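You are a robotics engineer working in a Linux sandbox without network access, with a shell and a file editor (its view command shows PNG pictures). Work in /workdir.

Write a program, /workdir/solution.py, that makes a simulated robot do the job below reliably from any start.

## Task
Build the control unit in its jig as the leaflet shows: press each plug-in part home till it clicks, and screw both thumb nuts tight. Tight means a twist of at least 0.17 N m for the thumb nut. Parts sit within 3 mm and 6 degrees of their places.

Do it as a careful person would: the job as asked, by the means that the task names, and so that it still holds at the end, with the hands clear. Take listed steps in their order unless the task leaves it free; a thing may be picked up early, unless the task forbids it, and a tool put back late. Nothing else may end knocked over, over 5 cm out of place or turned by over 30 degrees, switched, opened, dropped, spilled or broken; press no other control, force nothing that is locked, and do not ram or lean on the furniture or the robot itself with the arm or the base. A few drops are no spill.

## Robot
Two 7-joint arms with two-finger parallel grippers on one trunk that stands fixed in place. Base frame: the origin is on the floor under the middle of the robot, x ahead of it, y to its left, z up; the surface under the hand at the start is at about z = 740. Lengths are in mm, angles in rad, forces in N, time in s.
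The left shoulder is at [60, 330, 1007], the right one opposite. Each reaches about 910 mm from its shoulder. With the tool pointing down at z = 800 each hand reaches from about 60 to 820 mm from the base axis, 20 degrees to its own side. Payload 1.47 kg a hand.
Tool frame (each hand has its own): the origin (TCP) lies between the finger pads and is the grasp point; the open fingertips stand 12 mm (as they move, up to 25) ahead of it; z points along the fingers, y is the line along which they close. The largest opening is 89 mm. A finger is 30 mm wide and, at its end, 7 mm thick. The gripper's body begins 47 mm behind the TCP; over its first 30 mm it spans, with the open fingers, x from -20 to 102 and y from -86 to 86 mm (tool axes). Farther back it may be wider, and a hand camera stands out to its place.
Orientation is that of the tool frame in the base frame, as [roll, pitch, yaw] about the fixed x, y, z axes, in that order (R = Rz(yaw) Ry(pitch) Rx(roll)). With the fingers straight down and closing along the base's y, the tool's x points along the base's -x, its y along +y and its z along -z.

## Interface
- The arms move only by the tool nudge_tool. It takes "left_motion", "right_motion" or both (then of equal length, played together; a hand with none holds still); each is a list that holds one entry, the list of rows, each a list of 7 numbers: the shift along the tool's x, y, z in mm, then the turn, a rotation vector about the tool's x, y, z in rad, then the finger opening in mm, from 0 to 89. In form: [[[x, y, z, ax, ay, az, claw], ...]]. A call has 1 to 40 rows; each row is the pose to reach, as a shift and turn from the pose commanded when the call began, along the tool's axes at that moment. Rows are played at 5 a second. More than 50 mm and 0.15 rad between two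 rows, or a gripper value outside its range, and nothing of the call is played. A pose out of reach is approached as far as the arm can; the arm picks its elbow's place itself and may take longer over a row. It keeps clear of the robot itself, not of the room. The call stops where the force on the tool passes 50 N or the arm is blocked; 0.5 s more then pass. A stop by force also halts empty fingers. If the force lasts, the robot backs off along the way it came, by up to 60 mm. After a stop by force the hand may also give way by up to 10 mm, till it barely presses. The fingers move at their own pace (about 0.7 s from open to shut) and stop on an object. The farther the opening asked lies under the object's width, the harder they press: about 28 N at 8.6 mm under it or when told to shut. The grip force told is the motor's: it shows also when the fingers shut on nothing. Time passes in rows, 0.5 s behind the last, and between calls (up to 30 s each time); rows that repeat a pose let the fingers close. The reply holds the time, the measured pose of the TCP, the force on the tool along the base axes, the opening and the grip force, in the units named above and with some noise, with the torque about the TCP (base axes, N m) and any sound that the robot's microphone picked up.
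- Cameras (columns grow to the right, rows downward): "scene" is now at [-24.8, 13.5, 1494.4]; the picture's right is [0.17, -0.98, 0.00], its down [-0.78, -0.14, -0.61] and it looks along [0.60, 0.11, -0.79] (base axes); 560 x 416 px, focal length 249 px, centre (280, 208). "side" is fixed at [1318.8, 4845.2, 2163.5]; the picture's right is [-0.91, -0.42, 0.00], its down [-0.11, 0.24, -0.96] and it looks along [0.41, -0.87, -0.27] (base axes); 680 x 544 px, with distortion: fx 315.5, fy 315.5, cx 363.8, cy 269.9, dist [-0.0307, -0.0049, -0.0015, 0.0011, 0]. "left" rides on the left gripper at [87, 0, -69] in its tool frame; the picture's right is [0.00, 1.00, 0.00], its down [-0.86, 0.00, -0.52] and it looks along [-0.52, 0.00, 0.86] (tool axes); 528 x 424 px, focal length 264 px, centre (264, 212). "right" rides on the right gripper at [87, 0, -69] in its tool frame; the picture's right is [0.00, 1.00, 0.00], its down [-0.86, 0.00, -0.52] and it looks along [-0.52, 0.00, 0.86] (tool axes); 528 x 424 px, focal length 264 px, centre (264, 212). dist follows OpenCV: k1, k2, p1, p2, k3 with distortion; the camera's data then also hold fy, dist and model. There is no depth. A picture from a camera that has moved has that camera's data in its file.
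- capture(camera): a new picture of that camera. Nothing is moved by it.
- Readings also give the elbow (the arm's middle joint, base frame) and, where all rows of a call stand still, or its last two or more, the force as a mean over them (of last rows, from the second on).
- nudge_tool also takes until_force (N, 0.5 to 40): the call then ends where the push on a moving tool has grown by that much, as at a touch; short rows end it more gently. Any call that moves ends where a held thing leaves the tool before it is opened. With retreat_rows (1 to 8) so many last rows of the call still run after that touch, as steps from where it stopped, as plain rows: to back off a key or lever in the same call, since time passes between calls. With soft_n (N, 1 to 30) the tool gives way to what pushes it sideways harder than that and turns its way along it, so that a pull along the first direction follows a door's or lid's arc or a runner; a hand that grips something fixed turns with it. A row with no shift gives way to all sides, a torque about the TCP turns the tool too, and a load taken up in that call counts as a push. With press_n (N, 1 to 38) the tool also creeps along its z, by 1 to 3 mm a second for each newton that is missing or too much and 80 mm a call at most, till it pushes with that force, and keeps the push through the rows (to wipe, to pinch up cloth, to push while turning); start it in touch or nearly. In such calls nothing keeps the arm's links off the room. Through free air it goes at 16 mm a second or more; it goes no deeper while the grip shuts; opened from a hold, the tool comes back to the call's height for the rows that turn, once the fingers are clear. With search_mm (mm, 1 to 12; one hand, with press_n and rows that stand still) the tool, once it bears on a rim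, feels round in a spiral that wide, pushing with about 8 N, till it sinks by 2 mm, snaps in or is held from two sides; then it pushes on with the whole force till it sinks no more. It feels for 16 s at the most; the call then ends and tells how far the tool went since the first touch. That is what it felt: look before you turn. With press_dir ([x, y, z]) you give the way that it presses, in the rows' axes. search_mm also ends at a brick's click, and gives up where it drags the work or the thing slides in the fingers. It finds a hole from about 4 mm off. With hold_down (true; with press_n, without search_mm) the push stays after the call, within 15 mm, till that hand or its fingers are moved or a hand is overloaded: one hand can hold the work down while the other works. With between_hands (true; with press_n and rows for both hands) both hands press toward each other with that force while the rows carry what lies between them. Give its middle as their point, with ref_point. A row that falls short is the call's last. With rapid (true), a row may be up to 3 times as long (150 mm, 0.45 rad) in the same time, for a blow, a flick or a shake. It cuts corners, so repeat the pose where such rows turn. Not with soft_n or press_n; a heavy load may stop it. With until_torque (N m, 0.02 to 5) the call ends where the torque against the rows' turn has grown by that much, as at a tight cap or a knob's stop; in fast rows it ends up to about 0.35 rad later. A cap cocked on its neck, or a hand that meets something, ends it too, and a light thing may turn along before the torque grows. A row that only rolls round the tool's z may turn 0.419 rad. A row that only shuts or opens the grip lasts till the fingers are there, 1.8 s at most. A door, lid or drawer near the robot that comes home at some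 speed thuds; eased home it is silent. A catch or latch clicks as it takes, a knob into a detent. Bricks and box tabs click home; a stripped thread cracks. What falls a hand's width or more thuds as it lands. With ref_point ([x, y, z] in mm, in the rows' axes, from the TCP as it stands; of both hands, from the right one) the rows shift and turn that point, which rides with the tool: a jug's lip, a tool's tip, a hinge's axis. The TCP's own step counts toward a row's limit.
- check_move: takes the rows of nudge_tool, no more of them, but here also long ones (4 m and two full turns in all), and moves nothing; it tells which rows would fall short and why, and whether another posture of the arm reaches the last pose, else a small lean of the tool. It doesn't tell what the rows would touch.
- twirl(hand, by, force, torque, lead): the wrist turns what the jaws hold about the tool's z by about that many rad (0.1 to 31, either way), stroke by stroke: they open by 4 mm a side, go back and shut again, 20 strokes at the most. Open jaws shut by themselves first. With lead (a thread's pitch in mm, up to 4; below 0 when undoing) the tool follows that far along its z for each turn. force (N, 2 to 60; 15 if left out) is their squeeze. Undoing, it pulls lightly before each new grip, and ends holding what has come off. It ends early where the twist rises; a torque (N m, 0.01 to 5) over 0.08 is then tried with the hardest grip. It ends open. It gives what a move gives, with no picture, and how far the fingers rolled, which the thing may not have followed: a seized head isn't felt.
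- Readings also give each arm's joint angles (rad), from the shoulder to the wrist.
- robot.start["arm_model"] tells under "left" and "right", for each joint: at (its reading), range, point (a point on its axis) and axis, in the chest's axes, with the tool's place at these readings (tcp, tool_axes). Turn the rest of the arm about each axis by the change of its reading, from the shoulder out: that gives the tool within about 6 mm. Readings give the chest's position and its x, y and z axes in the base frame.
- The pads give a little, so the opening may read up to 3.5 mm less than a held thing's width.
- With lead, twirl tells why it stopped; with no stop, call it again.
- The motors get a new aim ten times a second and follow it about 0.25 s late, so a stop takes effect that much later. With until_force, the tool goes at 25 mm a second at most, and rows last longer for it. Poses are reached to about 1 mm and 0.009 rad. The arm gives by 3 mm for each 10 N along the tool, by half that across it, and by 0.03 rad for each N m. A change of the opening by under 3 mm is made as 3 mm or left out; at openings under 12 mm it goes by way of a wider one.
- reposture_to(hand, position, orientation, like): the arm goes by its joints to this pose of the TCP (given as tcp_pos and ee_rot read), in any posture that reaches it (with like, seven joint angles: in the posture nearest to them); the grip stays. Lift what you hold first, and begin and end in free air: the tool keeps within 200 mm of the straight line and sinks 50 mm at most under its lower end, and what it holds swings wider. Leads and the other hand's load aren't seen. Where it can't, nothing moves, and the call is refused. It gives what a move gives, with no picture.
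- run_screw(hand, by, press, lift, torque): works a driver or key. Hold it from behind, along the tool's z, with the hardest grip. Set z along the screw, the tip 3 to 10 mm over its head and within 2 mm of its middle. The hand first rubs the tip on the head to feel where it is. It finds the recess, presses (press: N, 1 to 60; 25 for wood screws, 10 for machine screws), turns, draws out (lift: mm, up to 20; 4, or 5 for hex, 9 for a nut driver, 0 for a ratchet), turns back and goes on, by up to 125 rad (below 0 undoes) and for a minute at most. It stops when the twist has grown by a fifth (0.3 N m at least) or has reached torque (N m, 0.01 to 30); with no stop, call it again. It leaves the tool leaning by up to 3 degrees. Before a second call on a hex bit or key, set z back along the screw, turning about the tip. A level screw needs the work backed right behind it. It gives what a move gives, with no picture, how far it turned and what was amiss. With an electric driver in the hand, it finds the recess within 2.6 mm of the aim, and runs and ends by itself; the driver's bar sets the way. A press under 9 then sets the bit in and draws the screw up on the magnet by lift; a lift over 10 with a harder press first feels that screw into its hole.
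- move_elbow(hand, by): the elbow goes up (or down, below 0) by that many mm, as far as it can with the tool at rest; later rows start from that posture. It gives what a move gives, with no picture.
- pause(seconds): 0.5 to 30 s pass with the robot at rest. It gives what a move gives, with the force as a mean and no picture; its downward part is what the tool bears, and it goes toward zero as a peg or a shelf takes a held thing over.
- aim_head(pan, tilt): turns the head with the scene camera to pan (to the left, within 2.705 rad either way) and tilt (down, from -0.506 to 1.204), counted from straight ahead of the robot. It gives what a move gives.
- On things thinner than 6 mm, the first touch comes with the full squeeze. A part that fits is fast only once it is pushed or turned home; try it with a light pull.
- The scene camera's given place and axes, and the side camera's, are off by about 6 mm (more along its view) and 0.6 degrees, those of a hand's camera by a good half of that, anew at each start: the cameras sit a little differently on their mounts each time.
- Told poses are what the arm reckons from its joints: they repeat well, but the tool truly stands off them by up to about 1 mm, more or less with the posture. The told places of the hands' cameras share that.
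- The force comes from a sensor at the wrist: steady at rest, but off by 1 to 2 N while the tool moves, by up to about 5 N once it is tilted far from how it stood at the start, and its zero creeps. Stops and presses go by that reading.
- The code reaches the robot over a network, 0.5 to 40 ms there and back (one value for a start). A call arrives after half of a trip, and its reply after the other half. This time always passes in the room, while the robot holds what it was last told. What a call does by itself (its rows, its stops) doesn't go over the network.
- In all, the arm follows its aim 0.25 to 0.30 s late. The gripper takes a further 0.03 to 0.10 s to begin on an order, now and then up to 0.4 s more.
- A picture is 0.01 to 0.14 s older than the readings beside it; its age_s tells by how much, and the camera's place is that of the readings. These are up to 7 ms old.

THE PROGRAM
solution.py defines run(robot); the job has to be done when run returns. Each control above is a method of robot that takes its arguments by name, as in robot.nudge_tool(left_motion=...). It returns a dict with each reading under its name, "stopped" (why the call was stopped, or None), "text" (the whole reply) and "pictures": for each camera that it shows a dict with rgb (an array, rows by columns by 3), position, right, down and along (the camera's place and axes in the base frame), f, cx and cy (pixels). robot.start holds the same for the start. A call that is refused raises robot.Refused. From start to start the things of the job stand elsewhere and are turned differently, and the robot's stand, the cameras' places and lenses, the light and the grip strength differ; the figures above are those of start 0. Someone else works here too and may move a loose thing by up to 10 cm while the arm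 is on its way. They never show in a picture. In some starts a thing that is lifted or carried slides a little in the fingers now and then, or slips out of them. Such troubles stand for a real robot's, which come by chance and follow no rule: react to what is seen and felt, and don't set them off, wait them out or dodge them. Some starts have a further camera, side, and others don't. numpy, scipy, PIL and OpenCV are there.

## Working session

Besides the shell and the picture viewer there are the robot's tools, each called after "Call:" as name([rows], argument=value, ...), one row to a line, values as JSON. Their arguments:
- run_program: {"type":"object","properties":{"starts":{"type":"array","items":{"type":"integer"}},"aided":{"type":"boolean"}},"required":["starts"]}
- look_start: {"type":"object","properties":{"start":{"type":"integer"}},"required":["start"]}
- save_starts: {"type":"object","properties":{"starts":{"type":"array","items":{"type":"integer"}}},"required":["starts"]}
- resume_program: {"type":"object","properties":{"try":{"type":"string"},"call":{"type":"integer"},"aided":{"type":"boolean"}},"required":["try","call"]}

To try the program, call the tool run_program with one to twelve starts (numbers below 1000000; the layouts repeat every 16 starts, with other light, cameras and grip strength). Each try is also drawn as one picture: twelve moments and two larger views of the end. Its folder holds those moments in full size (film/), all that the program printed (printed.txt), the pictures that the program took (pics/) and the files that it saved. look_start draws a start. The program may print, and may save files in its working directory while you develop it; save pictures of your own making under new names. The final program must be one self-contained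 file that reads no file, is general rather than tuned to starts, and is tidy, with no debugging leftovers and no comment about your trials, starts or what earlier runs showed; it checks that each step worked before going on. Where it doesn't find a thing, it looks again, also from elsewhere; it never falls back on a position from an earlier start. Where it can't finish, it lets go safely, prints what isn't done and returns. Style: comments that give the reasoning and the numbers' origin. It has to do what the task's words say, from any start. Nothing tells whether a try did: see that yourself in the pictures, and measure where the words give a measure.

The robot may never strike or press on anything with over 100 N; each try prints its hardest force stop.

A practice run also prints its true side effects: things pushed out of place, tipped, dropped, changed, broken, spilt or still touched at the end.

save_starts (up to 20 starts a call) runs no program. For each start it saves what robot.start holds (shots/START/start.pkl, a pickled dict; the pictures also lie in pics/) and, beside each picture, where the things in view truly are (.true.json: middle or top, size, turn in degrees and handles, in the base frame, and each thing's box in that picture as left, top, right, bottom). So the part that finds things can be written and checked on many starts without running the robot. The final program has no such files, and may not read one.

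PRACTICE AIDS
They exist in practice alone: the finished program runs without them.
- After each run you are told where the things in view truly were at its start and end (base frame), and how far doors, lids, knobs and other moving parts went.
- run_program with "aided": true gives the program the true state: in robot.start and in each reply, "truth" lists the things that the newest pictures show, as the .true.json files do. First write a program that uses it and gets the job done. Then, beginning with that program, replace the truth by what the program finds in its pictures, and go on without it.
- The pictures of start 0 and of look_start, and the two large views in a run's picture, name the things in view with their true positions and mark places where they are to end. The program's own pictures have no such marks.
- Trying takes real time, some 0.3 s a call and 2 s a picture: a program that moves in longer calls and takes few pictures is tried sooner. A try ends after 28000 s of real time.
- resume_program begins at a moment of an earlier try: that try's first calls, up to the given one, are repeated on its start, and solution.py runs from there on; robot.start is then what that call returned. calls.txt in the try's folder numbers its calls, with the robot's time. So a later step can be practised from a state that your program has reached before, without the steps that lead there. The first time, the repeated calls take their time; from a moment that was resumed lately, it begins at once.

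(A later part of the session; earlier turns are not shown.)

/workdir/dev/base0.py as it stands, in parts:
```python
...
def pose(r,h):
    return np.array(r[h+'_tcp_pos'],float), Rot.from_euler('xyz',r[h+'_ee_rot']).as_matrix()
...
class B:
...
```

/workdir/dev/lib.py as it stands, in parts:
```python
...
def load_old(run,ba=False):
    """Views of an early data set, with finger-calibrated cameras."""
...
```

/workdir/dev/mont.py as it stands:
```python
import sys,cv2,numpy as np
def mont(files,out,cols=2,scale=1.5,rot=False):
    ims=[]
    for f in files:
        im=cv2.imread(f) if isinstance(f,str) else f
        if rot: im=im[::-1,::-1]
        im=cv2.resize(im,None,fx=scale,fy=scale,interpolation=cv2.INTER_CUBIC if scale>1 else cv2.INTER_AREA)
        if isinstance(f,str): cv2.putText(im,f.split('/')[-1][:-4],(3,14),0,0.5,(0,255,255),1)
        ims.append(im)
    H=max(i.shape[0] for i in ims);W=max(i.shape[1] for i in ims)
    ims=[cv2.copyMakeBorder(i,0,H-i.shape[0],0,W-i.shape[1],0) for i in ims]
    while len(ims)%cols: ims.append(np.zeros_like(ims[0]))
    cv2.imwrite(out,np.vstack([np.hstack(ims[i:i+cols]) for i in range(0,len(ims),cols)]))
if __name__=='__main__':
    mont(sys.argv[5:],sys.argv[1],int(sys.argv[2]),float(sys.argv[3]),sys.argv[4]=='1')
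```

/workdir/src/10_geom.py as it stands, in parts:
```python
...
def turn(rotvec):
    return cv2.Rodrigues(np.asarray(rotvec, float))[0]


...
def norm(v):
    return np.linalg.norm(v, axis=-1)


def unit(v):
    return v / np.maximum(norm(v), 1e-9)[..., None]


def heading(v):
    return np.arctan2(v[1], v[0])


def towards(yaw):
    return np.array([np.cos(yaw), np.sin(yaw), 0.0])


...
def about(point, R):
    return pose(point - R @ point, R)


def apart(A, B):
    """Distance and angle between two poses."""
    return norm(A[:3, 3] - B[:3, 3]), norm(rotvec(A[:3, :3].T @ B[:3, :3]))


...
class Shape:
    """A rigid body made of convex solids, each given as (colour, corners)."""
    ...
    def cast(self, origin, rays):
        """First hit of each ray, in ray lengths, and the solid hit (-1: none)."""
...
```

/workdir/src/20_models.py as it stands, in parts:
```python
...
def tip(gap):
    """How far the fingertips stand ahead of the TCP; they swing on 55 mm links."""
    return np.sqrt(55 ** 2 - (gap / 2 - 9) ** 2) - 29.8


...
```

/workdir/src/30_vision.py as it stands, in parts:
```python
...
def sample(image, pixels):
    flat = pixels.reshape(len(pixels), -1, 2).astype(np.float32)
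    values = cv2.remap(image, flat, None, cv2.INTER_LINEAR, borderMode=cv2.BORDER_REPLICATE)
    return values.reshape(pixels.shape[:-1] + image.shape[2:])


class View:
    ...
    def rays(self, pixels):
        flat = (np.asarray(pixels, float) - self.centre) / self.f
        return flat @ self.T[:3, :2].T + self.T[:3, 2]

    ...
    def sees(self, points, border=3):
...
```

View /workdir/v/a.png

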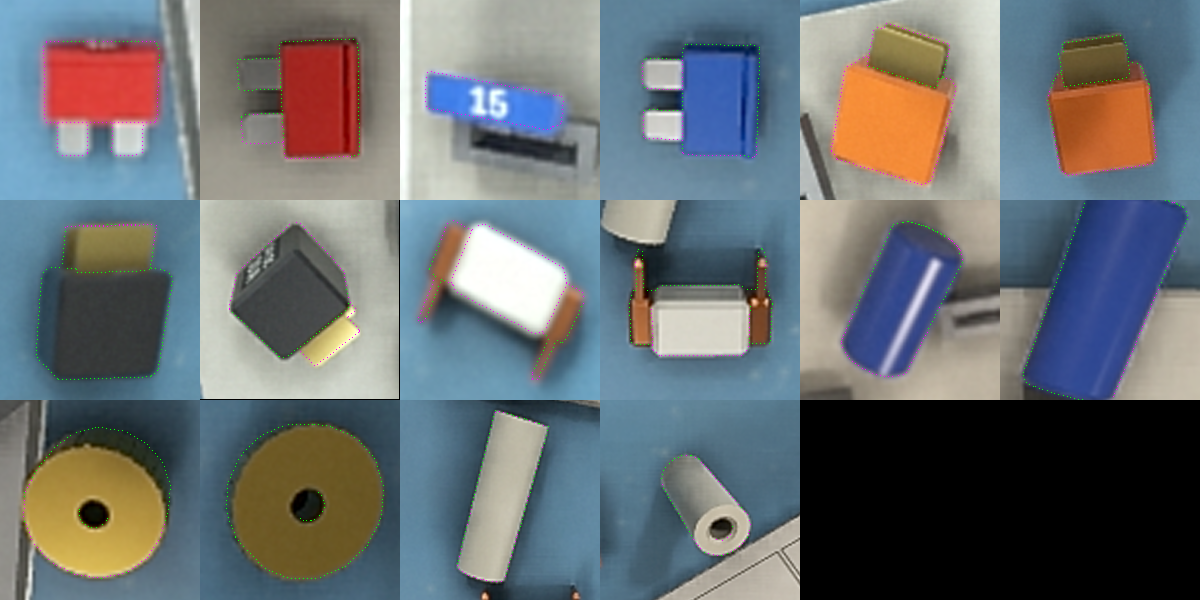

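```bash
cd /workdir; cat >> src/20_models.py <<'E'

@functools.lru_cache(256)
def hand_hull(shut, opened):
    """The room that the hand takes while its gap goes from opened to shut."""
    end, solids = max(tip(shut), tip(opened)), []
    for side in (-1, 1):
        for width, thick, short in ((31.4, 7, 0), (15, 14, 7.5), (33, 20, 38)):
            inner, outer = shut / 2, opened / 2 + thick
            solids.append(box(0, side * (inner + outer) / 2, width, outer - inner, -47, end - short))
    solids += [np.vstack([box(0, 0, 16, opened + 40, -47, end - 36),
                          box(0, 0, 36, 125 + opened / 2, -80, -45)]),
               np.vstack([box(0, 0, 40, 110, -50, -47), box(0, 0, 80, 130, -150, -85)]),
               box(61, 0, 82, 46, -100, -47),     # the camera and its bracket
               rod(0, 0, 100, -300, -150, sides=8)]
    return Shape([(None, corners) for corners in solids])


# ---------------------------------------------------------------------------
# The things of the job. All sizes were measured in calibrated pictures from
# several sides. The unit's frame has x to the right as seen from its labelled
# front, y to its back and z up.
# ---------------------------------------------------------------------------
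SIDES = (-1, 1)
STUDS = [(-84, 5), (84, 5)]
RELAY_SOCKETS = [(-67.5, 48), (-22.5, 48), (22.5, 48), (67.5, 48)]
FUSE_SOCKETS = [(-77.8, -42.2), (-51.2, -42.2), (-24.6, -42.2), (2, -42.2)]
LINK_SOCKETS = [(40, -42.4), (76, -42.4)]
CAPACITOR_SOCKETS = [(-55.4, 2), (-27.6, 2)]
MODULE_SOCKET = (46, 2)
TRANSFORMER = (2.4, 2)
CASE_FLOOR, POST_TOP, CASE_RIM, STUD_TOP = 11, 20, 26, 75

JIG = Shape(
    [("grey", box(0, 0, 252, 195.5, 0, 8)), ("grey", box(0, 0, 206, 150, 8, CASE_FLOOR)),
     ("label", box(0, -91, 68.5, 11.2, 7.5, 8.1))]
    + [("grey", box(s * 103.3, 0, 3, 154, 8, CASE_RIM)) for s in SIDES]
    + [("grey", box(0, s * 75.5, 209.6, 3, 8, CASE_RIM)) for s in SIDES]
    + [("post", rod(s * x, y, 14, CASE_FLOOR, POST_TOP)) for s in SIDES
       for x, y in ((88, 50), (88, -50), (30, 50), (30, -50), STUDS[1])]
    + [("steel", rod(x, y, 4.8, POST_TOP, STUD_TOP, 1, 8)) for x, y in STUDS]
    + [("black", box(s * 50, -82.5, 33.5, 11, 11.5, 25.3, 1)) for s in SIDES]
    + [("stop", box(s * 109.3, t * 70.5, 6.6, 30, 8, 16)) for s in SIDES for t in SIDES]
    + [("stop", box(s * 97.6, t * 82.2, 30, 6.6, 8, 16)) for s in SIDES for t in SIDES]
    + [("nest", box(s * 21.8, t * 12.8, 2, 10, CASE_FLOOR, 14)) for s in SIDES for t in SIDES]
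    + [("nest", box(s * 17.8, t * 16.8, 10, 2, CASE_FLOOR, 14)) for s in SIDES for t in SIDES])

TRAY = Shape(
    [("grey", box(0, 0, 300, 240, 0, 6))]
    + [("holder", box(x, 29, 30, 30, 6, 17.3)) for x in (-110, -50, 10, 70)]
    + [("holder", box(x, -30.5, 15.5, 33.3, 6, 16.3)) for x in (-120, -70)]
    + [("holder", box(x, -85, 7.4, 22.2, 6, 13.7)) for x in (-125, -85, -45, -5)]
    + [("holder", box(60, -85, 43.7, 9, 6, 13.7))]
    + [("holder", rod(x, 89, 4, 6, 20, sides=8)) for x in (-125, -85)])

# An A3 sheet that leans back; its frame lies in the middle of its lower edge.
SHEET = pose([0, 0, 4], turn(X * np.radians(60.5)))
LEAFLET = Shape([("grey", at(SHEET, box(0, 149.5, 420, 299, -2, 0)))])

BOARD = Shape(
    [("green", box(0, 0, 195.4, 137.4, 0, 2.2)),
     ("dark", box(*TRANSFORMER, 22.5, 22, 2.2, 21.5)),
     ("yellow", box(*TRANSFORMER, 24.2, 12.1, 3, 24.4)),
     ("dark", box(*MODULE_SOCKET, 43.6, 9.8, 2.2, 10.1))]
    + [("white", box(x, y, 29.7, 30.2, 2.2, 13.2)) for x, y in RELAY_SOCKETS]
    + [("white", rod(x, y, 23.8, 2.2, 10.2)) for x, y in CAPACITOR_SOCKETS]
    + [("dark", box(x, y, 7.4, 22.3, 2.2, 10.1)) for x, y in FUSE_SOCKETS]
    + [("dark", box(x, y, 15.7, 33.3, 2.2, 12)) for x, y in LINK_SOCKETS]
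    + [("gold", rod(x, y, 9, 1.5, 2.25)) for x, y in STUDS])

COVER = Shape(
    [("black", box(0, 0, 209.6, 153.4, 0, 41.2)), ("black", box(0, 5, 80, 15, 41.2, 57.5)),
     ("white", box(0, -44, 90.3, 30.2, 40.5, 41.3)), ("yellow", box(0, -68, 180, 6.6, 40.5, 41.3))]
    + [("hole", rod(x, y, 6.7, 40.5, 41.25)) for x, y in STUDS])

# How a small part can rest. Its frame lies in the middle of its top, z up.
UPRIGHT, X_UP, Y_UP, OVERTURNED = (turn(axis * np.pi / 2) for axis in (0 * X, -Y, X, 2 * X))


class Kind:
    """A sort of small part. rests holds the usual ways to lie, rare the others;
    body is the box (x, y, height from the top) that fingers may take it by."""

    def __init__(self, name, count, solids, body, rests, rare=(), round_=False, two_way=False):
        self.name, self.count, self.shape = name, count, Shape(solids)
        self.body, self.rests, self.rare = np.array(body, float), list(rests), list(rare)
        self.round, self.two_way = round_, two_way
        self.colour, self.height = self.shape.colours[0], -self.shape.low[2]


def fuse(colour):
    solids = [(colour, box(0, 0, 4.9, 18.9, -2, 0, 0.4)),
              (colour, box(0, 0, 4.5, 18.6, -12.4, -1, 0.4))]
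    solids += [("tin", box(0, s * 4.65, 0.8, 5.2, -19, -12.4, 0.3)) for s in SIDES]
    return Kind(colour + " fuse", 1, solids, (5, 19, 12.4), [X_UP], [UPRIGHT, Y_UP, OVERTURNED])


def relay(colour, count):
    solids = [(colour, box(0, 0, 27.8, 27.8, -25, 0, 1.6))]
    solids += [("yellow", box(s * 8.1, 0, 1.3, 18.4, -34.7, -25, 0.3)) for s in SIDES]
    return Kind(colour + " relay", count, solids, (28, 28, 25), [X_UP, Y_UP], [UPRIGHT, OVERTURNED])


FUSES = [fuse(colour) for colour in ("yellow", "red", "green", "blue")]
BLACK_RELAY, ORANGE_RELAY = relay("black", 3), relay("orange", 1)
COPPER = Kind("copper block", 1, [("orange", box(0, 0, 40, 30, -8, 0, 0.6))], (40, 30, 8),
              [UPRIGHT], [X_UP, Y_UP], two_way=True)
MODULE = Kind("logic module", 1,
              [("purple", box(0, 0, 40, 9, -27, 0, 1.5)), ("yellow", box(0, 0, 34, 1.6, -34, -27, 0.5)),
               ("label", box(0, 0, 26, 9.1, -20.5, -6.5))],
              (40, 9, 27), [Y_UP], [UPRIGHT, X_UP, OVERTURNED])
CAPACITOR = Kind("capacitor", 2, [("blue", rod(0, 0, 17.6, -32, 0, 1)), ("tin", rod(0, 0, 14, -1, 0.1))],
                 (18, 18, 32), [X_UP, UPRIGHT], [OVERTURNED], round_=True)
LINK = Kind("bus link", 2,
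            [("orange", box(0, 0, 8.4, 30.5, -12.1, -2.2, 0.5)),
             ("white", box(0, 0, 12.1, 21, -13, 0, 1.5))]
            + [("orange", box(0, s * 13.1, 6.5, 1.2, -21.9, -12.1, 0.3)) for s in SIDES],
            (12, 30.5, 12.5), [X_UP], [UPRIGHT, OVERTURNED, Y_UP])
SPACER = Kind("spacer", 2, [("white", rod(0, 0, 14, -42, 0)), ("hole", rod(0, 0, 5.6, -42.05, 0.05))],
              (14, 14, 42), [UPRIGHT, X_UP], round_=True, two_way=True)
NUT = Kind("thumb nut", 2, [("yellow", rod(0, 0, 24.4, -14, 0)), ("hole", rod(0, 0, 5, -14.05, 0.05))],
           (24.4, 24.4, 14), [UPRIGHT], [X_UP], round_=True, two_way=True)
KINDS = [COPPER, MODULE, ORANGE_RELAY, BLACK_RELAY, CAPACITOR, NUT, LINK, *FUSES, SPACER]

E
cat > src/35_find.py <<'E'

class Plan:
    """A grid over the bench, on which the views are laid together."""

    def __init__(self, low, high, cell):
        axes = [np.arange(a, b, cell) for a, b in zip(low[:2], high[:2])]
        self.cell, self.xy = cell, np.stack(np.meshgrid(*axes, indexing="ij"), -1)

    def points(self, z):
        return np.dstack([self.xy, np.broadcast_to(z, self.xy.shape[:2])])

    def blend(self, views, z, image_of, hidden=()):
        """The mean over the views of image_of(view) at height z; 0 where unseen.
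        Near and steep views count most."""
        points, total, weight = self.points(z), 0.0, 1e-3
        for view in views:
            free = np.zeros(view.size[::-1], np.float32)
            free[2:-2, 2:-2] = 1
            for shape, T in view.blockers + list(hidden):
                for corners in shape.corners:
                    pixels = np.clip(view.pixels(at(T, corners)), -20000, 20000).astype(np.int32)
                    cv2.fillConvexPoly(free, cv2.convexHull(pixels), 0)
            pixels, to_eye = view.pixels(points), view.T[:3, 3] - points
            share = sample(cv2.erode(free, np.ones((5, 5))), pixels) * unit(to_eye)[..., 2] ** 6
            total, weight = total + share * sample(image_of(view), pixels), weight + share
        return (total / weight).astype(np.float32)

    def colour(self, views, z, colour, hidden=()):
        return self.blend(views, z, lambda view: view.odds(colour), hidden)

    def peaks(self, values, least, spacing):
        """Places of the local maxima, highest first."""
        values, found = values.copy(), []
        while values.max() > least and len(found) < 30:
            found.append(self.xy[np.unravel_index(values.argmax(), values.shape)])
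            values[norm(self.xy - found[-1]) < spacing] = least
        return found


def best_views(views, point, count, border=25):
    seeing = [view for view in views if view.sees(np.array([point]), border)[0]]
    return sorted(seeing, key=lambda view: norm(view.T[:3, 3] - point))[:count]


FLAT_SLACK = (5, 5, 1, 0.001, 0.001, 0.05)


def find_large(shape, views, plan, table, height, yaws):
    """Match the top view of a large thing, with mat around it, against the
    plan; its edges then decide between the best matches."""
    half = int(shape.radius / plan.cell) + 5
    grid = Plan([-half * plan.cell] * 2, [(half + 0.5) * plan.cell] * 2, plan.cell).points(0)
    colours = sorted(set(shape.colours) & set(COLOURS))
    maps = {colour: np.pad(plan.colour(views, table + height, colour), half)
            for colour in colours + ["mat"]}
    matches = []
    for yaw in yaws:
        solid = shape.cast(1e5 * Z, grid.reshape(-1, 3) @ turn(yaw * Z) - 1e5 * Z)[1]
        labels = np.array(shape.colours + ["air"])[solid].reshape(grid.shape[:2])
        body = (labels != "air").astype(np.uint8)
        labels[cv2.dilate(body, np.ones((9, 9))) > body] = "mat"
        score = sum(cv2.matchTemplate(maps[c], (labels == c).astype(np.float32), cv2.TM_CCORR)
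                    / np.sqrt((labels == c).sum() + 1) for c in maps)
        matches += [(score[tuple(np.round((xy - plan.xy[0, 0]) / plan.cell).astype(int))],
                     pose([*xy, table], turn(yaw * Z)))
                    for xy in plan.peaks(score, score.max() * 0.7, 100)[:2]]
    fits = []
    for T in distinct(matches, 4, 40, 0.5):
        chosen = best_views(views, at(T, shape.middle), 5)
        if chosen:
            fits.append(Fit(shape, T, chosen, FLAT_SLACK, (9, 6, 4, 2, 1.5), 6, True))
    return max(fits, key=lambda fit: fit.support, default=None)


def distinct(matches, count, distance, angle):
    """The poses of the best (score, pose) matches that differ from each other."""
    kept = []
    for _, T in sorted(matches, key=lambda match: -match[0]):
        if all(np.greater(apart(T, other), (distance, angle)).any() for other in kept):
            kept.append(T)
        if len(kept) == count:
            break
    return kept


def paint(shape, T, view, pixels):
    """The colour that the body shows at each of a grid of pixels."""
    solid = shape.cast(at(inv(T), view.T[:3, 3]), view.rays(pixels.reshape(-1, 2)) @ T[:3, :3])[1]
    return np.array(shape.colours + ["air"])[solid].reshape(pixels.shape[:2])


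class Patch:
    """A square of one view around a small part, about 28 cells to the part."""

    def __init__(self, shape, middle, view, span=0.0):
        self.shape, self.view, self.half = shape, view, 17
        self.centre = view.pixels(middle)
        across = unit(np.cross(middle - view.T[:3, 3], view.T[:3, :2].T))
        self.step = norm(view.pixels(middle + shape.radius * across) - self.centre).max() / 14
        self.extra = int(np.ceil(1.5 * span * 14 / shape.radius))
        wide = self._grid(self.half + self.extra)
        along = unit(view.rays(wide.reshape(-1, 2))) * norm(middle - view.T[:3, 3])
        self.seen = view.sees(view.T[:3, 3] + along).reshape(wide.shape[:2])
        self.odds = {colour: sample(view.odds(colour), wide) * self.seen
                     for colour in set(shape.colours) & set(COLOURS)}

    def _grid(self, half):
        steps = np.arange(-half, half + 1) * self.step
        return self.centre + np.stack(np.meshgrid(steps, steps), -1)

    def match(self, T):
        """For each shift, the cells that have the part's colours less those
        that haven't, and the part's area. Its main colour should also stop
        at its outline and at its labels, holes and bare metal."""
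        labels = paint(self.shape, T, self.view, self._grid(self.half))
        known = np.isin(labels, list(self.odds))
        rim = (cv2.dilate((labels != "air").astype(np.uint8), np.ones((5, 5))) > 0) & ~known
        masks = [(odds, labels == colour) for colour, odds in self.odds.items()]
        masks.append((-np.maximum(self.odds[self.shape.colours[0]], 0), rim))
        return sum(cv2.matchTemplate(odds, mask.astype(np.float32), cv2.TM_CCORR)
                   for odds, mask in masks), known.sum()

    def shifts(self, points):
        return (self.view.pixels(points) - self.centre) / self.step + self.extra


LOOSE_SLACK = (3, 3, 2, 0.15, 0.15, 0.2)


class Sighting(Fit):
    """A fit of a small part, rated by its edges and its colours together."""

    def __init__(self, kind, T, views, slack=LOOSE_SLACK, reaches=(4, 3, 2, 1.5)):
        super().__init__(kind.shape, T, views, slack, reaches, 2.0)
        self.kind, self.middle = kind, at(self.T, kind.shape.middle)
        matches = [Patch(kind.shape, self.middle, view).match(self.T) for view in views]
        self.colour = sum(score[0, 0] for score, _ in matches) / max(sum(a for _, a in matches), 1)
        self.rating = self.support + 0.5 * self.colour


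def orientations(kind, rests):
    for rest in rests:
        standing = abs(rest[2, 2]) > 0.5
        full = 1 if standing and kind.round else 180 if standing or kind.two_way else 360
        for yaw in np.radians(np.arange(0, full, 15)):
            yield turn(yaw * Z) @ rest


def match_poses(kind, rotations, middle, floor, views, span):
    """The best place within span of middle for each rotation, as (score, pose)."""
    shape = kind.shape
    patches = [Patch(shape, middle, view, span + 6) for view in views]
    steps = np.linspace(-span, span, 2 * int(span / 1.2) + 1)
    offsets = np.stack(np.meshgrid(steps, steps, [0, 3, 6, 10]), -1).reshape(len(steps), -1, 3)
    matches = []
    for R in rotations:
        resting = floor - ((shape.points - shape.middle) @ R[2]).min()
        places = offsets + [middle[0], middle[1], resting]
        score = -offsets[..., 2] * len(views)     # most parts lie on the floor
        for patch in patches:
            score = score + sample(patch.match(pose(middle - R @ shape.middle, R))[0],
                                   patch.shifts(places))
        best = np.unravel_index(score.argmax(), score.shape)
        matches.append((score[best], pose(places[best] - R @ shape.middle, R)))
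    return matches


def sight(kind, xy, floor, views, span=10):
    """The likeliest pose of a part of this kind near xy, however it lies."""
    middle = np.array([*xy[:2], floor + kind.body.min() / 2])
    found = []
    for rests, count, doubt in ((kind.rests, 5, 0.0), (kind.rare, 3, 0.04)):
        matches = match_poses(kind, orientations(kind, rests), middle, floor, views, span)
        for T in distinct(matches, count, 8, 0.4):
            found.append(Sighting(kind, T, views))
            found[-1].rating -= doubt
    best = max(found, key=lambda sighting: sighting.rating)
    if best.colour < 0:
        return best
    # It may lean on something, and its two ends may look much alike.
    leans = [turn(0.4 * towards(yaw)) @ best.T[:3, :3] for yaw in np.arange(8) * np.pi / 4]
    rivals = distinct(match_poses(kind, leans, best.middle, floor, views, 4), 2, 8, 0.4)
    best = max([best] + [Sighting(kind, T, views) for T in rivals], key=lambda s: s.rating)
    swaps = [np.pi * X] * (not kind.two_way) + [np.pi / 2 * Z] * ("relay" in kind.name)
    rivals = [best.T @ about(-Z * kind.body[2] / 2, turn(swap)) for swap in [0 * X] + swaps]
    return max((Sighting(kind, T, views, reaches=(2, 1.5)) for T in rivals), key=lambda s: s.rating)

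E
cat > dev/t1.py <<'E'
from lib import *
ims=[];P=[]
for s in (16,17,18):
    D,V=load_old(f'004_start{s}'); V=[v for v in V if v.tag=='survey']; t0=time.time()
    plan=Plan((250,-480),(950,850),4); B={}
    for n,sh,h,yaws in (('jig',JIG,10,np.arange(-120,-59,5)),('tray',TRAY,6,np.arange(-120,-59,5)),('board',BOARD,8,np.arange(0,360,6)),('cover',COVER,41,np.arange(0,360,6))):
        F=find_large(sh,V,plan,740,h,np.radians(yaws)); B[n]=F.T; print(s,n,F.T[:3,3],np.degrees(heading(F.T[:3,0])).round(1),round(F.support,2),round(time.time()-t0,1))
    plan=Plan((300,-420),(880,430),1.5); c=B['tray'][:3,3]
    pl=Plan(c-[150,190,0],c+[150,190,0],1.)
    ims+=[np.clip(pl.blend(V,z,lambda v:v.rgb[...,1])*230-60,0,255).astype(np.uint8)[::-1,::-1] for z in (757,788)]
mont([cv2.cvtColor(i,8) for i in ims[::2]+ims[1::2]],'v/a.png',3,1.2)
E
python3 dev/t1.py
```

```text
16 jig [560.43 299.78 739.78] -90.1 0.39 1.0
16 tray [547.83 -19.26 737.82] -90.0 0.31 1.4
16 board [526.99 569.29 739.66] -98.8 0.44 2.3
16 cover [746.87 615.47 739.71] -73.0 0.53 3.0
17 jig [610.7  250.19 739.84] -90.1 0.35 0.9
17 tray [599.54 -68.22 737.88] -89.8 0.28 1.4
17 board [571.18 631.52 739.88] -175.4 0.4 2.4
17 cover [811.03 588.28 740.41] 56.9 0.44 3.2
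18 jig [510.17 199.35 739.8 ] -90.1 0.24 1.0
18 tray [498.34 -89.67 738.15] -90.2 0.15 1.5
18 board [457.2  603.04 739.82] -120.2 0.31 2.5
18 cover [759.44 533.26 739.2 ] 110.6 0.37 3.3
```

```bash
cd /workdir; ls; wc -l src/* dev/*.py
```

```text
dev
pics
runs
shots
solution.py
src
start0
v
   10 src/00_head.py
  139 src/10_geom.py
  158 src/20_models.py
  188 src/30_vision.py
  187 src/35_find.py
   68 dev/ba.py
   30 dev/base0.py
   44 dev/big.py
   38 dev/collect.py
   17 dev/collect_head.py
   34 dev/fing.py
   38 dev/kin0.py
   85 dev/lib.py
   15 dev/mont.py
   41 dev/small.py
   11 dev/t1.py
    9 dev/truth_list.py
 1112 total
```

```bash
cd /workdir; cat src/00_head.py src/10_geom.py src/20_models.py
```

```text
"""Build the control unit in its jig."""
import copy
import functools
import itertools

import cv2
import numpy as np
from scipy.spatial import ConvexHull
from scipy.spatial.transform import Rotation


# ---------------------------------------------------------------------------
# Geometry. Poses are 4 x 4 matrices; lengths are in mm, angles in rad.
# ---------------------------------------------------------------------------
X, Y, Z = np.eye(3)


def turn(rotvec):
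    return cv2.Rodrigues(np.asarray(rotvec, float))[0]


def rotvec(R):
    return Rotation.from_matrix(R[:3, :3]).as_rotvec()


def pose(p=(0, 0, 0), R=np.eye(3)):
    T = np.eye(4)
    T[:3, :3], T[:3, 3] = R[:3, :3], p
    return T


def spin(vector):
    return pose(R=turn(vector))


def inv(T):
    return pose(-T[:3, :3].T @ T[:3, 3], T[:3, :3].T)


def at(T, points):
    return np.asarray(points, float) @ T[:3, :3].T + T[:3, 3]


def norm(v):
    return np.linalg.norm(v, axis=-1)


def unit(v):
    return v / np.maximum(norm(v), 1e-9)[..., None]


def heading(v):
    return np.arctan2(v[1], v[0])


def towards(yaw):
    return np.array([np.cos(yaw), np.sin(yaw), 0.0])


def wrap(angle):
    return (angle + np.pi) % (2 * np.pi) - np.pi


def align(a, b):
    """The smallest rotation that takes direction a to direction b."""
    axis = np.cross(a, b)
    return turn(unit(axis) * np.arctan2(norm(axis), a @ b))


def about(point, R):
    return pose(point - R @ point, R)


def apart(A, B):
    """Distance and angle between two poses."""
    return norm(A[:3, 3] - B[:3, 3]), norm(rotvec(A[:3, :3].T @ B[:3, :3]))


def box(x, y, wide, deep, low, high, bevel=0.0):
    """Corners of an upright box with its middle over (x, y)."""
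    half = np.array([wide, deep, high - low]) / 2
    insets = bevel * (1 - np.eye(3)) if bevel else np.zeros((1, 3))
    signs = np.array(list(itertools.product((-1, 1), repeat=3)))
    return (signs[:, None] * (half - insets)).reshape(-1, 3) + [x, y, (low + high) / 2]


def rod(x, y, diameter, low, high, bevel=0.0, sides=16):
    """Corners of a prism that stands for an upright cylinder."""
    angle = np.arange(sides) * 2 * np.pi / sides
    grow = 2 / (1 + np.cos(np.pi / sides))        # the same mean radius as the circle
    rings = {(bevel, low), (0.0, low + bevel), (0.0, high - bevel), (bevel, high)}
    return np.vstack([np.c_[x + (diameter / 2 - inset) * grow * np.cos(angle),
                            y + (diameter / 2 - inset) * grow * np.sin(angle),
                            np.full(sides, z)] for inset, z in sorted(rings)])


class Shape:
    """A rigid body made of convex solids, each given as (colour, corners)."""

    def __init__(self, solids):
        self.colours = [colour for colour, _ in solids]
        self.corners = [corners for _, corners in solids]
        self.points = np.vstack(self.corners)
        self.low, self.high = self.points.min(0), self.points.max(0)
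        self.middle = (self.low + self.high) / 2
        self.radius = norm(self.points - self.middle).max()
        self.centres = np.array([c.mean(0) for c in self.corners])
        self.radii = np.array([norm(c - c.mean(0)).max() for c in self.corners])
        self.planes, edges, owners = [], [], []
        for index, corners in enumerate(self.corners):
            hull = ConvexHull(corners)
            faces = hull.equations
            first = (abs(faces[:, None] - faces).max(2) < 1e-5).argmax(1)
            self.planes.append(faces[np.unique(first)])
            for i, k in zip(*np.nonzero(first[:, None] < first[hull.neighbors])):
                a, b = corners[np.delete(hull.simplices[i], k)]
                edges.append((a, b, faces[i, :3], faces[hull.neighbors[i, k], :3]))
                owners.append(index)
        self.edges, self.owners = np.array(edges), np.array(owners)

    def cast(self, origin, rays):
        """First hit of each ray, in ray lengths, and the solid hit (-1: none)."""
        depth, solid = np.full(len(rays), np.inf), np.full(len(rays), -1)
        to = self.centres - origin
        near = (to ** 2).sum(1) - (unit(rays) @ to.T) ** 2 <= self.radii ** 2 + 1e-6
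        for index in np.flatnonzero(near.any(0)):
            chosen, planes = np.flatnonzero(near[:, index]), self.planes[index]
            slope = planes[:, :3] @ rays[chosen].T + 1e-12
            cut = -(planes[:, :3] @ origin + planes[:, 3])[:, None] / slope
            enter = np.where(slope < 0, cut, 0).max(0)
            leave = np.where(slope > 0, cut, np.inf).min(0)
            hit = (enter < leave) & (enter < depth[chosen])
            depth[chosen[hit]], solid[chosen[hit]] = enter[hit], index
        return depth, solid

    def distance(self, points, limit):
        """How near the points come to the body (below 0: inside), up to limit."""
        points = points[((points > self.low - limit) & (points < self.high + limit)).all(1)]
        if not len(points):
            return limit
        spread = ((points ** 2).sum(1)[:, None] - 2 * points @ self.centres.T
                  + (self.centres ** 2).sum(1))
        near = spread < (self.radii + limit) ** 2
        for index in np.flatnonzero(near.any(0)):
            planes = self.planes[index]
            heights = planes[:, :3] @ points[near[:, index]].T + planes[:, 3:]
            limit = min(limit, heights.max(0).min())
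        return limit


# ---------------------------------------------------------------------------
# The gripper, in its tool frame.
# ---------------------------------------------------------------------------
CAMERA = pose([87, 0, -69], Rotation.from_euler("xyz", [-0.5435, 0, np.pi / 2]).as_matrix())


def tip(gap):
    """How far the fingertips stand ahead of the TCP; they swing on 55 mm links."""
    return np.sqrt(55 ** 2 - (gap / 2 - 9) ** 2) - 29.8


def finger_plate(y0, y1, width, back, front, corner):
    rim = [(side * (width / 2 - corner * (1 - np.cos(a))), front - corner * (1 - np.sin(a)))
           for side in (-1, 1) for a in (0, np.pi / 4, np.pi / 2)]
    rim += [(-width / 2, back), (width / 2, back)]
    return np.array([(x, y, z) for x, z in rim for y in (y0, y1)])


@functools.lru_cache(64)
def fingers(gap):
    """Pad, plate and rib of both fingers, as measured in close pictures."""
    end, y = tip(gap), gap / 2 - 0.1
    layers = ((0, 1.9, 29.3, 1.0, 3), (1.9, 6.9, 31.4, 0, 3), (6.9, 13.9, 15, 8.1, 4.6))
    return Shape([("black", finger_plate(side * (y + inner), side * (y + outer), width,
                                         end - 44, end - short, corner))
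                  for side in (-1, 1) for inner, outer, width, short, corner in layers])


@functools.lru_cache(64)
def knuckles(gap):
    """A block around all that lies between the fingers and the gripper's body."""
    return Shape([(None, np.vstack([box(0, 0, 33, gap + 60, -47, tip(gap) - 37),
                                    box(0, 0, 36, 172, -80, -37)]))])


@functools.lru_cache(256)
def hand_hull(shut, opened):
    """The room that the hand takes while its gap goes from opened to shut."""
    end, solids = max(tip(shut), tip(opened)), []
    for side in (-1, 1):
        for width, thick, short in ((31.4, 7, 0), (15, 14, 7.5), (33, 20, 38)):
            inner, outer = shut / 2, opened / 2 + thick
            solids.append(box(0, side * (inner + outer) / 2, width, outer - inner, -47, end - short))
    solids += [np.vstack([box(0, 0, 16, opened + 40, -47, end - 36),
                          box(0, 0, 36, 125 + opened / 2, -80, -45)]),
               np.vstack([box(0, 0, 40, 110, -50, -47), box(0, 0, 80, 130, -150, -85)]),
               box(61, 0, 82, 46, -100, -47),     # the camera and its bracket
               rod(0, 0, 100, -300, -150, sides=8)]
    return Shape([(None, corners) for corners in solids])


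# ---------------------------------------------------------------------------
# The things of the job. All sizes were measured in calibrated pictures from
# several sides. The unit's frame has x to the right as seen from its labelled
# front, y to its back and z up.
# ---------------------------------------------------------------------------
SIDES = (-1, 1)
STUDS = [(-84, 5), (84, 5)]
RELAY_SOCKETS = [(-67.5, 48), (-22.5, 48), (22.5, 48), (67.5, 48)]
FUSE_SOCKETS = [(-77.8, -42.2), (-51.2, -42.2), (-24.6, -42.2), (2, -42.2)]
LINK_SOCKETS = [(40, -42.4), (76, -42.4)]
CAPACITOR_SOCKETS = [(-55.4, 2), (-27.6, 2)]
MODULE_SOCKET = (46, 2)
TRANSFORMER = (2.4, 2)
CASE_FLOOR, POST_TOP, CASE_RIM, STUD_TOP = 11, 20, 26, 75

JIG = Shape(
    [("grey", box(0, 0, 252, 195.5, 0, 8)), ("grey", box(0, 0, 206, 150, 8, CASE_FLOOR)),
     ("label", box(0, -91, 68.5, 11.2, 7.5, 8.1))]
    + [("grey", box(s * 103.3, 0, 3, 154, 8, CASE_RIM)) for s in SIDES]
    + [("grey", box(0, s * 75.5, 209.6, 3, 8, CASE_RIM)) for s in SIDES]
    + [("post", rod(s * x, y, 14, CASE_FLOOR, POST_TOP)) for s in SIDES
       for x, y in ((88, 50), (88, -50), (30, 50), (30, -50), STUDS[1])]
    + [("steel", rod(x, y, 4.8, POST_TOP, STUD_TOP, 1, 8)) for x, y in STUDS]
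    + [("black", box(s * 50, -82.5, 33.5, 11, 11.5, 25.3, 1)) for s in SIDES]
    + [("stop", box(s * 109.3, t * 70.5, 6.6, 30, 8, 16)) for s in SIDES for t in SIDES]
    + [("stop", box(s * 97.6, t * 82.2, 30, 6.6, 8, 16)) for s in SIDES for t in SIDES]
    + [("nest", box(s * 21.8, t * 12.8, 2, 10, CASE_FLOOR, 14)) for s in SIDES for t in SIDES]
    + [("nest", box(s * 17.8, t * 16.8, 10, 2, CASE_FLOOR, 14)) for s in SIDES for t in SIDES])

TRAY = Shape(
    [("grey", box(0, 0, 300, 240, 0, 6))]
    + [("holder", box(x, 29, 30, 30, 6, 17.3)) for x in (-110, -50, 10, 70)]
    + [("holder", box(x, -30.5, 15.5, 33.3, 6, 16.3)) for x in (-120, -70)]
    + [("holder", box(x, -85, 7.4, 22.2, 6, 13.7)) for x in (-125, -85, -45, -5)]
    + [("holder", box(60, -85, 43.7, 9, 6, 13.7))]
    + [("holder", rod(x, 89, 4, 6, 20, sides=8)) for x in (-125, -85)])

# An A3 sheet that leans back; its frame lies in the middle of its lower edge.
SHEET = pose([0, 0, 4], turn(X * np.radians(60.5)))
LEAFLET = Shape([("grey", at(SHEET, box(0, 149.5, 420, 299, -2, 0)))])

BOARD = Shape(
    [("green", box(0, 0, 195.4, 137.4, 0, 2.2)),
     ("dark", box(*TRANSFORMER, 22.5, 22, 2.2, 21.5)),
     ("yellow", box(*TRANSFORMER, 24.2, 12.1, 3, 24.4)),
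     ("dark", box(*MODULE_SOCKET, 43.6, 9.8, 2.2, 10.1))]
    + [("white", box(x, y, 29.7, 30.2, 2.2, 13.2)) for x, y in RELAY_SOCKETS]
    + [("white", rod(x, y, 23.8, 2.2, 10.2)) for x, y in CAPACITOR_SOCKETS]
    + [("dark", box(x, y, 7.4, 22.3, 2.2, 10.1)) for x, y in FUSE_SOCKETS]
    + [("dark", box(x, y, 15.7, 33.3, 2.2, 12)) for x, y in LINK_SOCKETS]
    + [("gold", rod(x, y, 9, 1.5, 2.25)) for x, y in STUDS])

COVER = Shape(
    [("black", box(0, 0, 209.6, 153.4, 0, 41.2)), ("black", box(0, 5, 80, 15, 41.2, 57.5)),
     ("white", box(0, -44, 90.3, 30.2, 40.5, 41.3)), ("yellow", box(0, -68, 180, 6.6, 40.5, 41.3))]
    + [("hole", rod(x, y, 6.7, 40.5, 41.25)) for x, y in STUDS])

# How a small part can rest. Its frame lies in the middle of its top, z up.
UPRIGHT, X_UP, Y_UP, OVERTURNED = (turn(axis * np.pi / 2) for axis in (0 * X, -Y, X, 2 * X))


class Kind:
    """A sort of small part. rests holds the usual ways to lie, rare the others;
    body is the box (x, y, height from the top) that fingers may take it by."""

    def __init__(self, name, count, solids, body, rests, rare=(), round_=False, two_way=False):
        self.name, self.count, self.shape = name, count, Shape(solids)
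        self.body, self.rests, self.rare = np.array(body, float), list(rests), list(rare)
        self.round, self.two_way = round_, two_way
        self.colour, self.height = self.shape.colours[0], -self.shape.low[2]


def fuse(colour):
    solids = [(colour, box(0, 0, 4.9, 18.9, -2, 0, 0.4)),
              (colour, box(0, 0, 4.5, 18.6, -12.4, -1, 0.4))]
    solids += [("tin", box(0, s * 4.65, 0.8, 5.2, -19, -12.4, 0.3)) for s in SIDES]
    return Kind(colour + " fuse", 1, solids, (5, 19, 12.4), [X_UP], [UPRIGHT, Y_UP, OVERTURNED])


def relay(colour, count):
    solids = [(colour, box(0, 0, 27.8, 27.8, -25, 0, 1.6))]
    solids += [("yellow", box(s * 8.1, 0, 1.3, 18.4, -34.7, -25, 0.3)) for s in SIDES]
    return Kind(colour + " relay", count, solids, (28, 28, 25), [X_UP, Y_UP], [UPRIGHT, OVERTURNED])


FUSES = [fuse(colour) for colour in ("yellow", "red", "green", "blue")]
BLACK_RELAY, ORANGE_RELAY = relay("black", 3), relay("orange", 1)
COPPER = Kind("copper block", 1, [("orange", box(0, 0, 40, 30, -8, 0, 0.6))], (40, 30, 8),
              [UPRIGHT], [X_UP, Y_UP], two_way=True)
MODULE = Kind("logic module", 1,
              [("purple", box(0, 0, 40, 9, -27, 0, 1.5)), ("yellow", box(0, 0, 34, 1.6, -34, -27, 0.5)),
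               ("label", box(0, 0, 26, 9.1, -20.5, -6.5))],
              (40, 9, 27), [Y_UP], [UPRIGHT, X_UP, OVERTURNED])
CAPACITOR = Kind("capacitor", 2, [("blue", rod(0, 0, 17.6, -32, 0, 1)), ("tin", rod(0, 0, 14, -1, 0.1))],
                 (18, 18, 32), [X_UP, UPRIGHT], [OVERTURNED], round_=True)
LINK = Kind("bus link", 2,
            [("orange", box(0, 0, 8.4, 30.5, -12.1, -2.2, 0.5)),
             ("white", box(0, 0, 12.1, 21, -13, 0, 1.5))]
            + [("orange", box(0, s * 13.1, 6.5, 1.2, -21.9, -12.1, 0.3)) for s in SIDES],
            (12, 30.5, 12.5), [X_UP], [UPRIGHT, OVERTURNED, Y_UP])
SPACER = Kind("spacer", 2, [("white", rod(0, 0, 14, -42, 0)), ("hole", rod(0, 0, 5.6, -42.05, 0.05))],
              (14, 14, 42), [UPRIGHT, X_UP], round_=True, two_way=True)
NUT = Kind("thumb nut", 2, [("yellow", rod(0, 0, 24.4, -14, 0)), ("hole", rod(0, 0, 5, -14.05, 0.05))],
           (24.4, 24.4, 14), [UPRIGHT], [X_UP], round_=True, two_way=True)
KINDS = [COPPER, MODULE, ORANGE_RELAY, BLACK_RELAY, CAPACITOR, NUT, LINK, *FUSES, SPACER]
```

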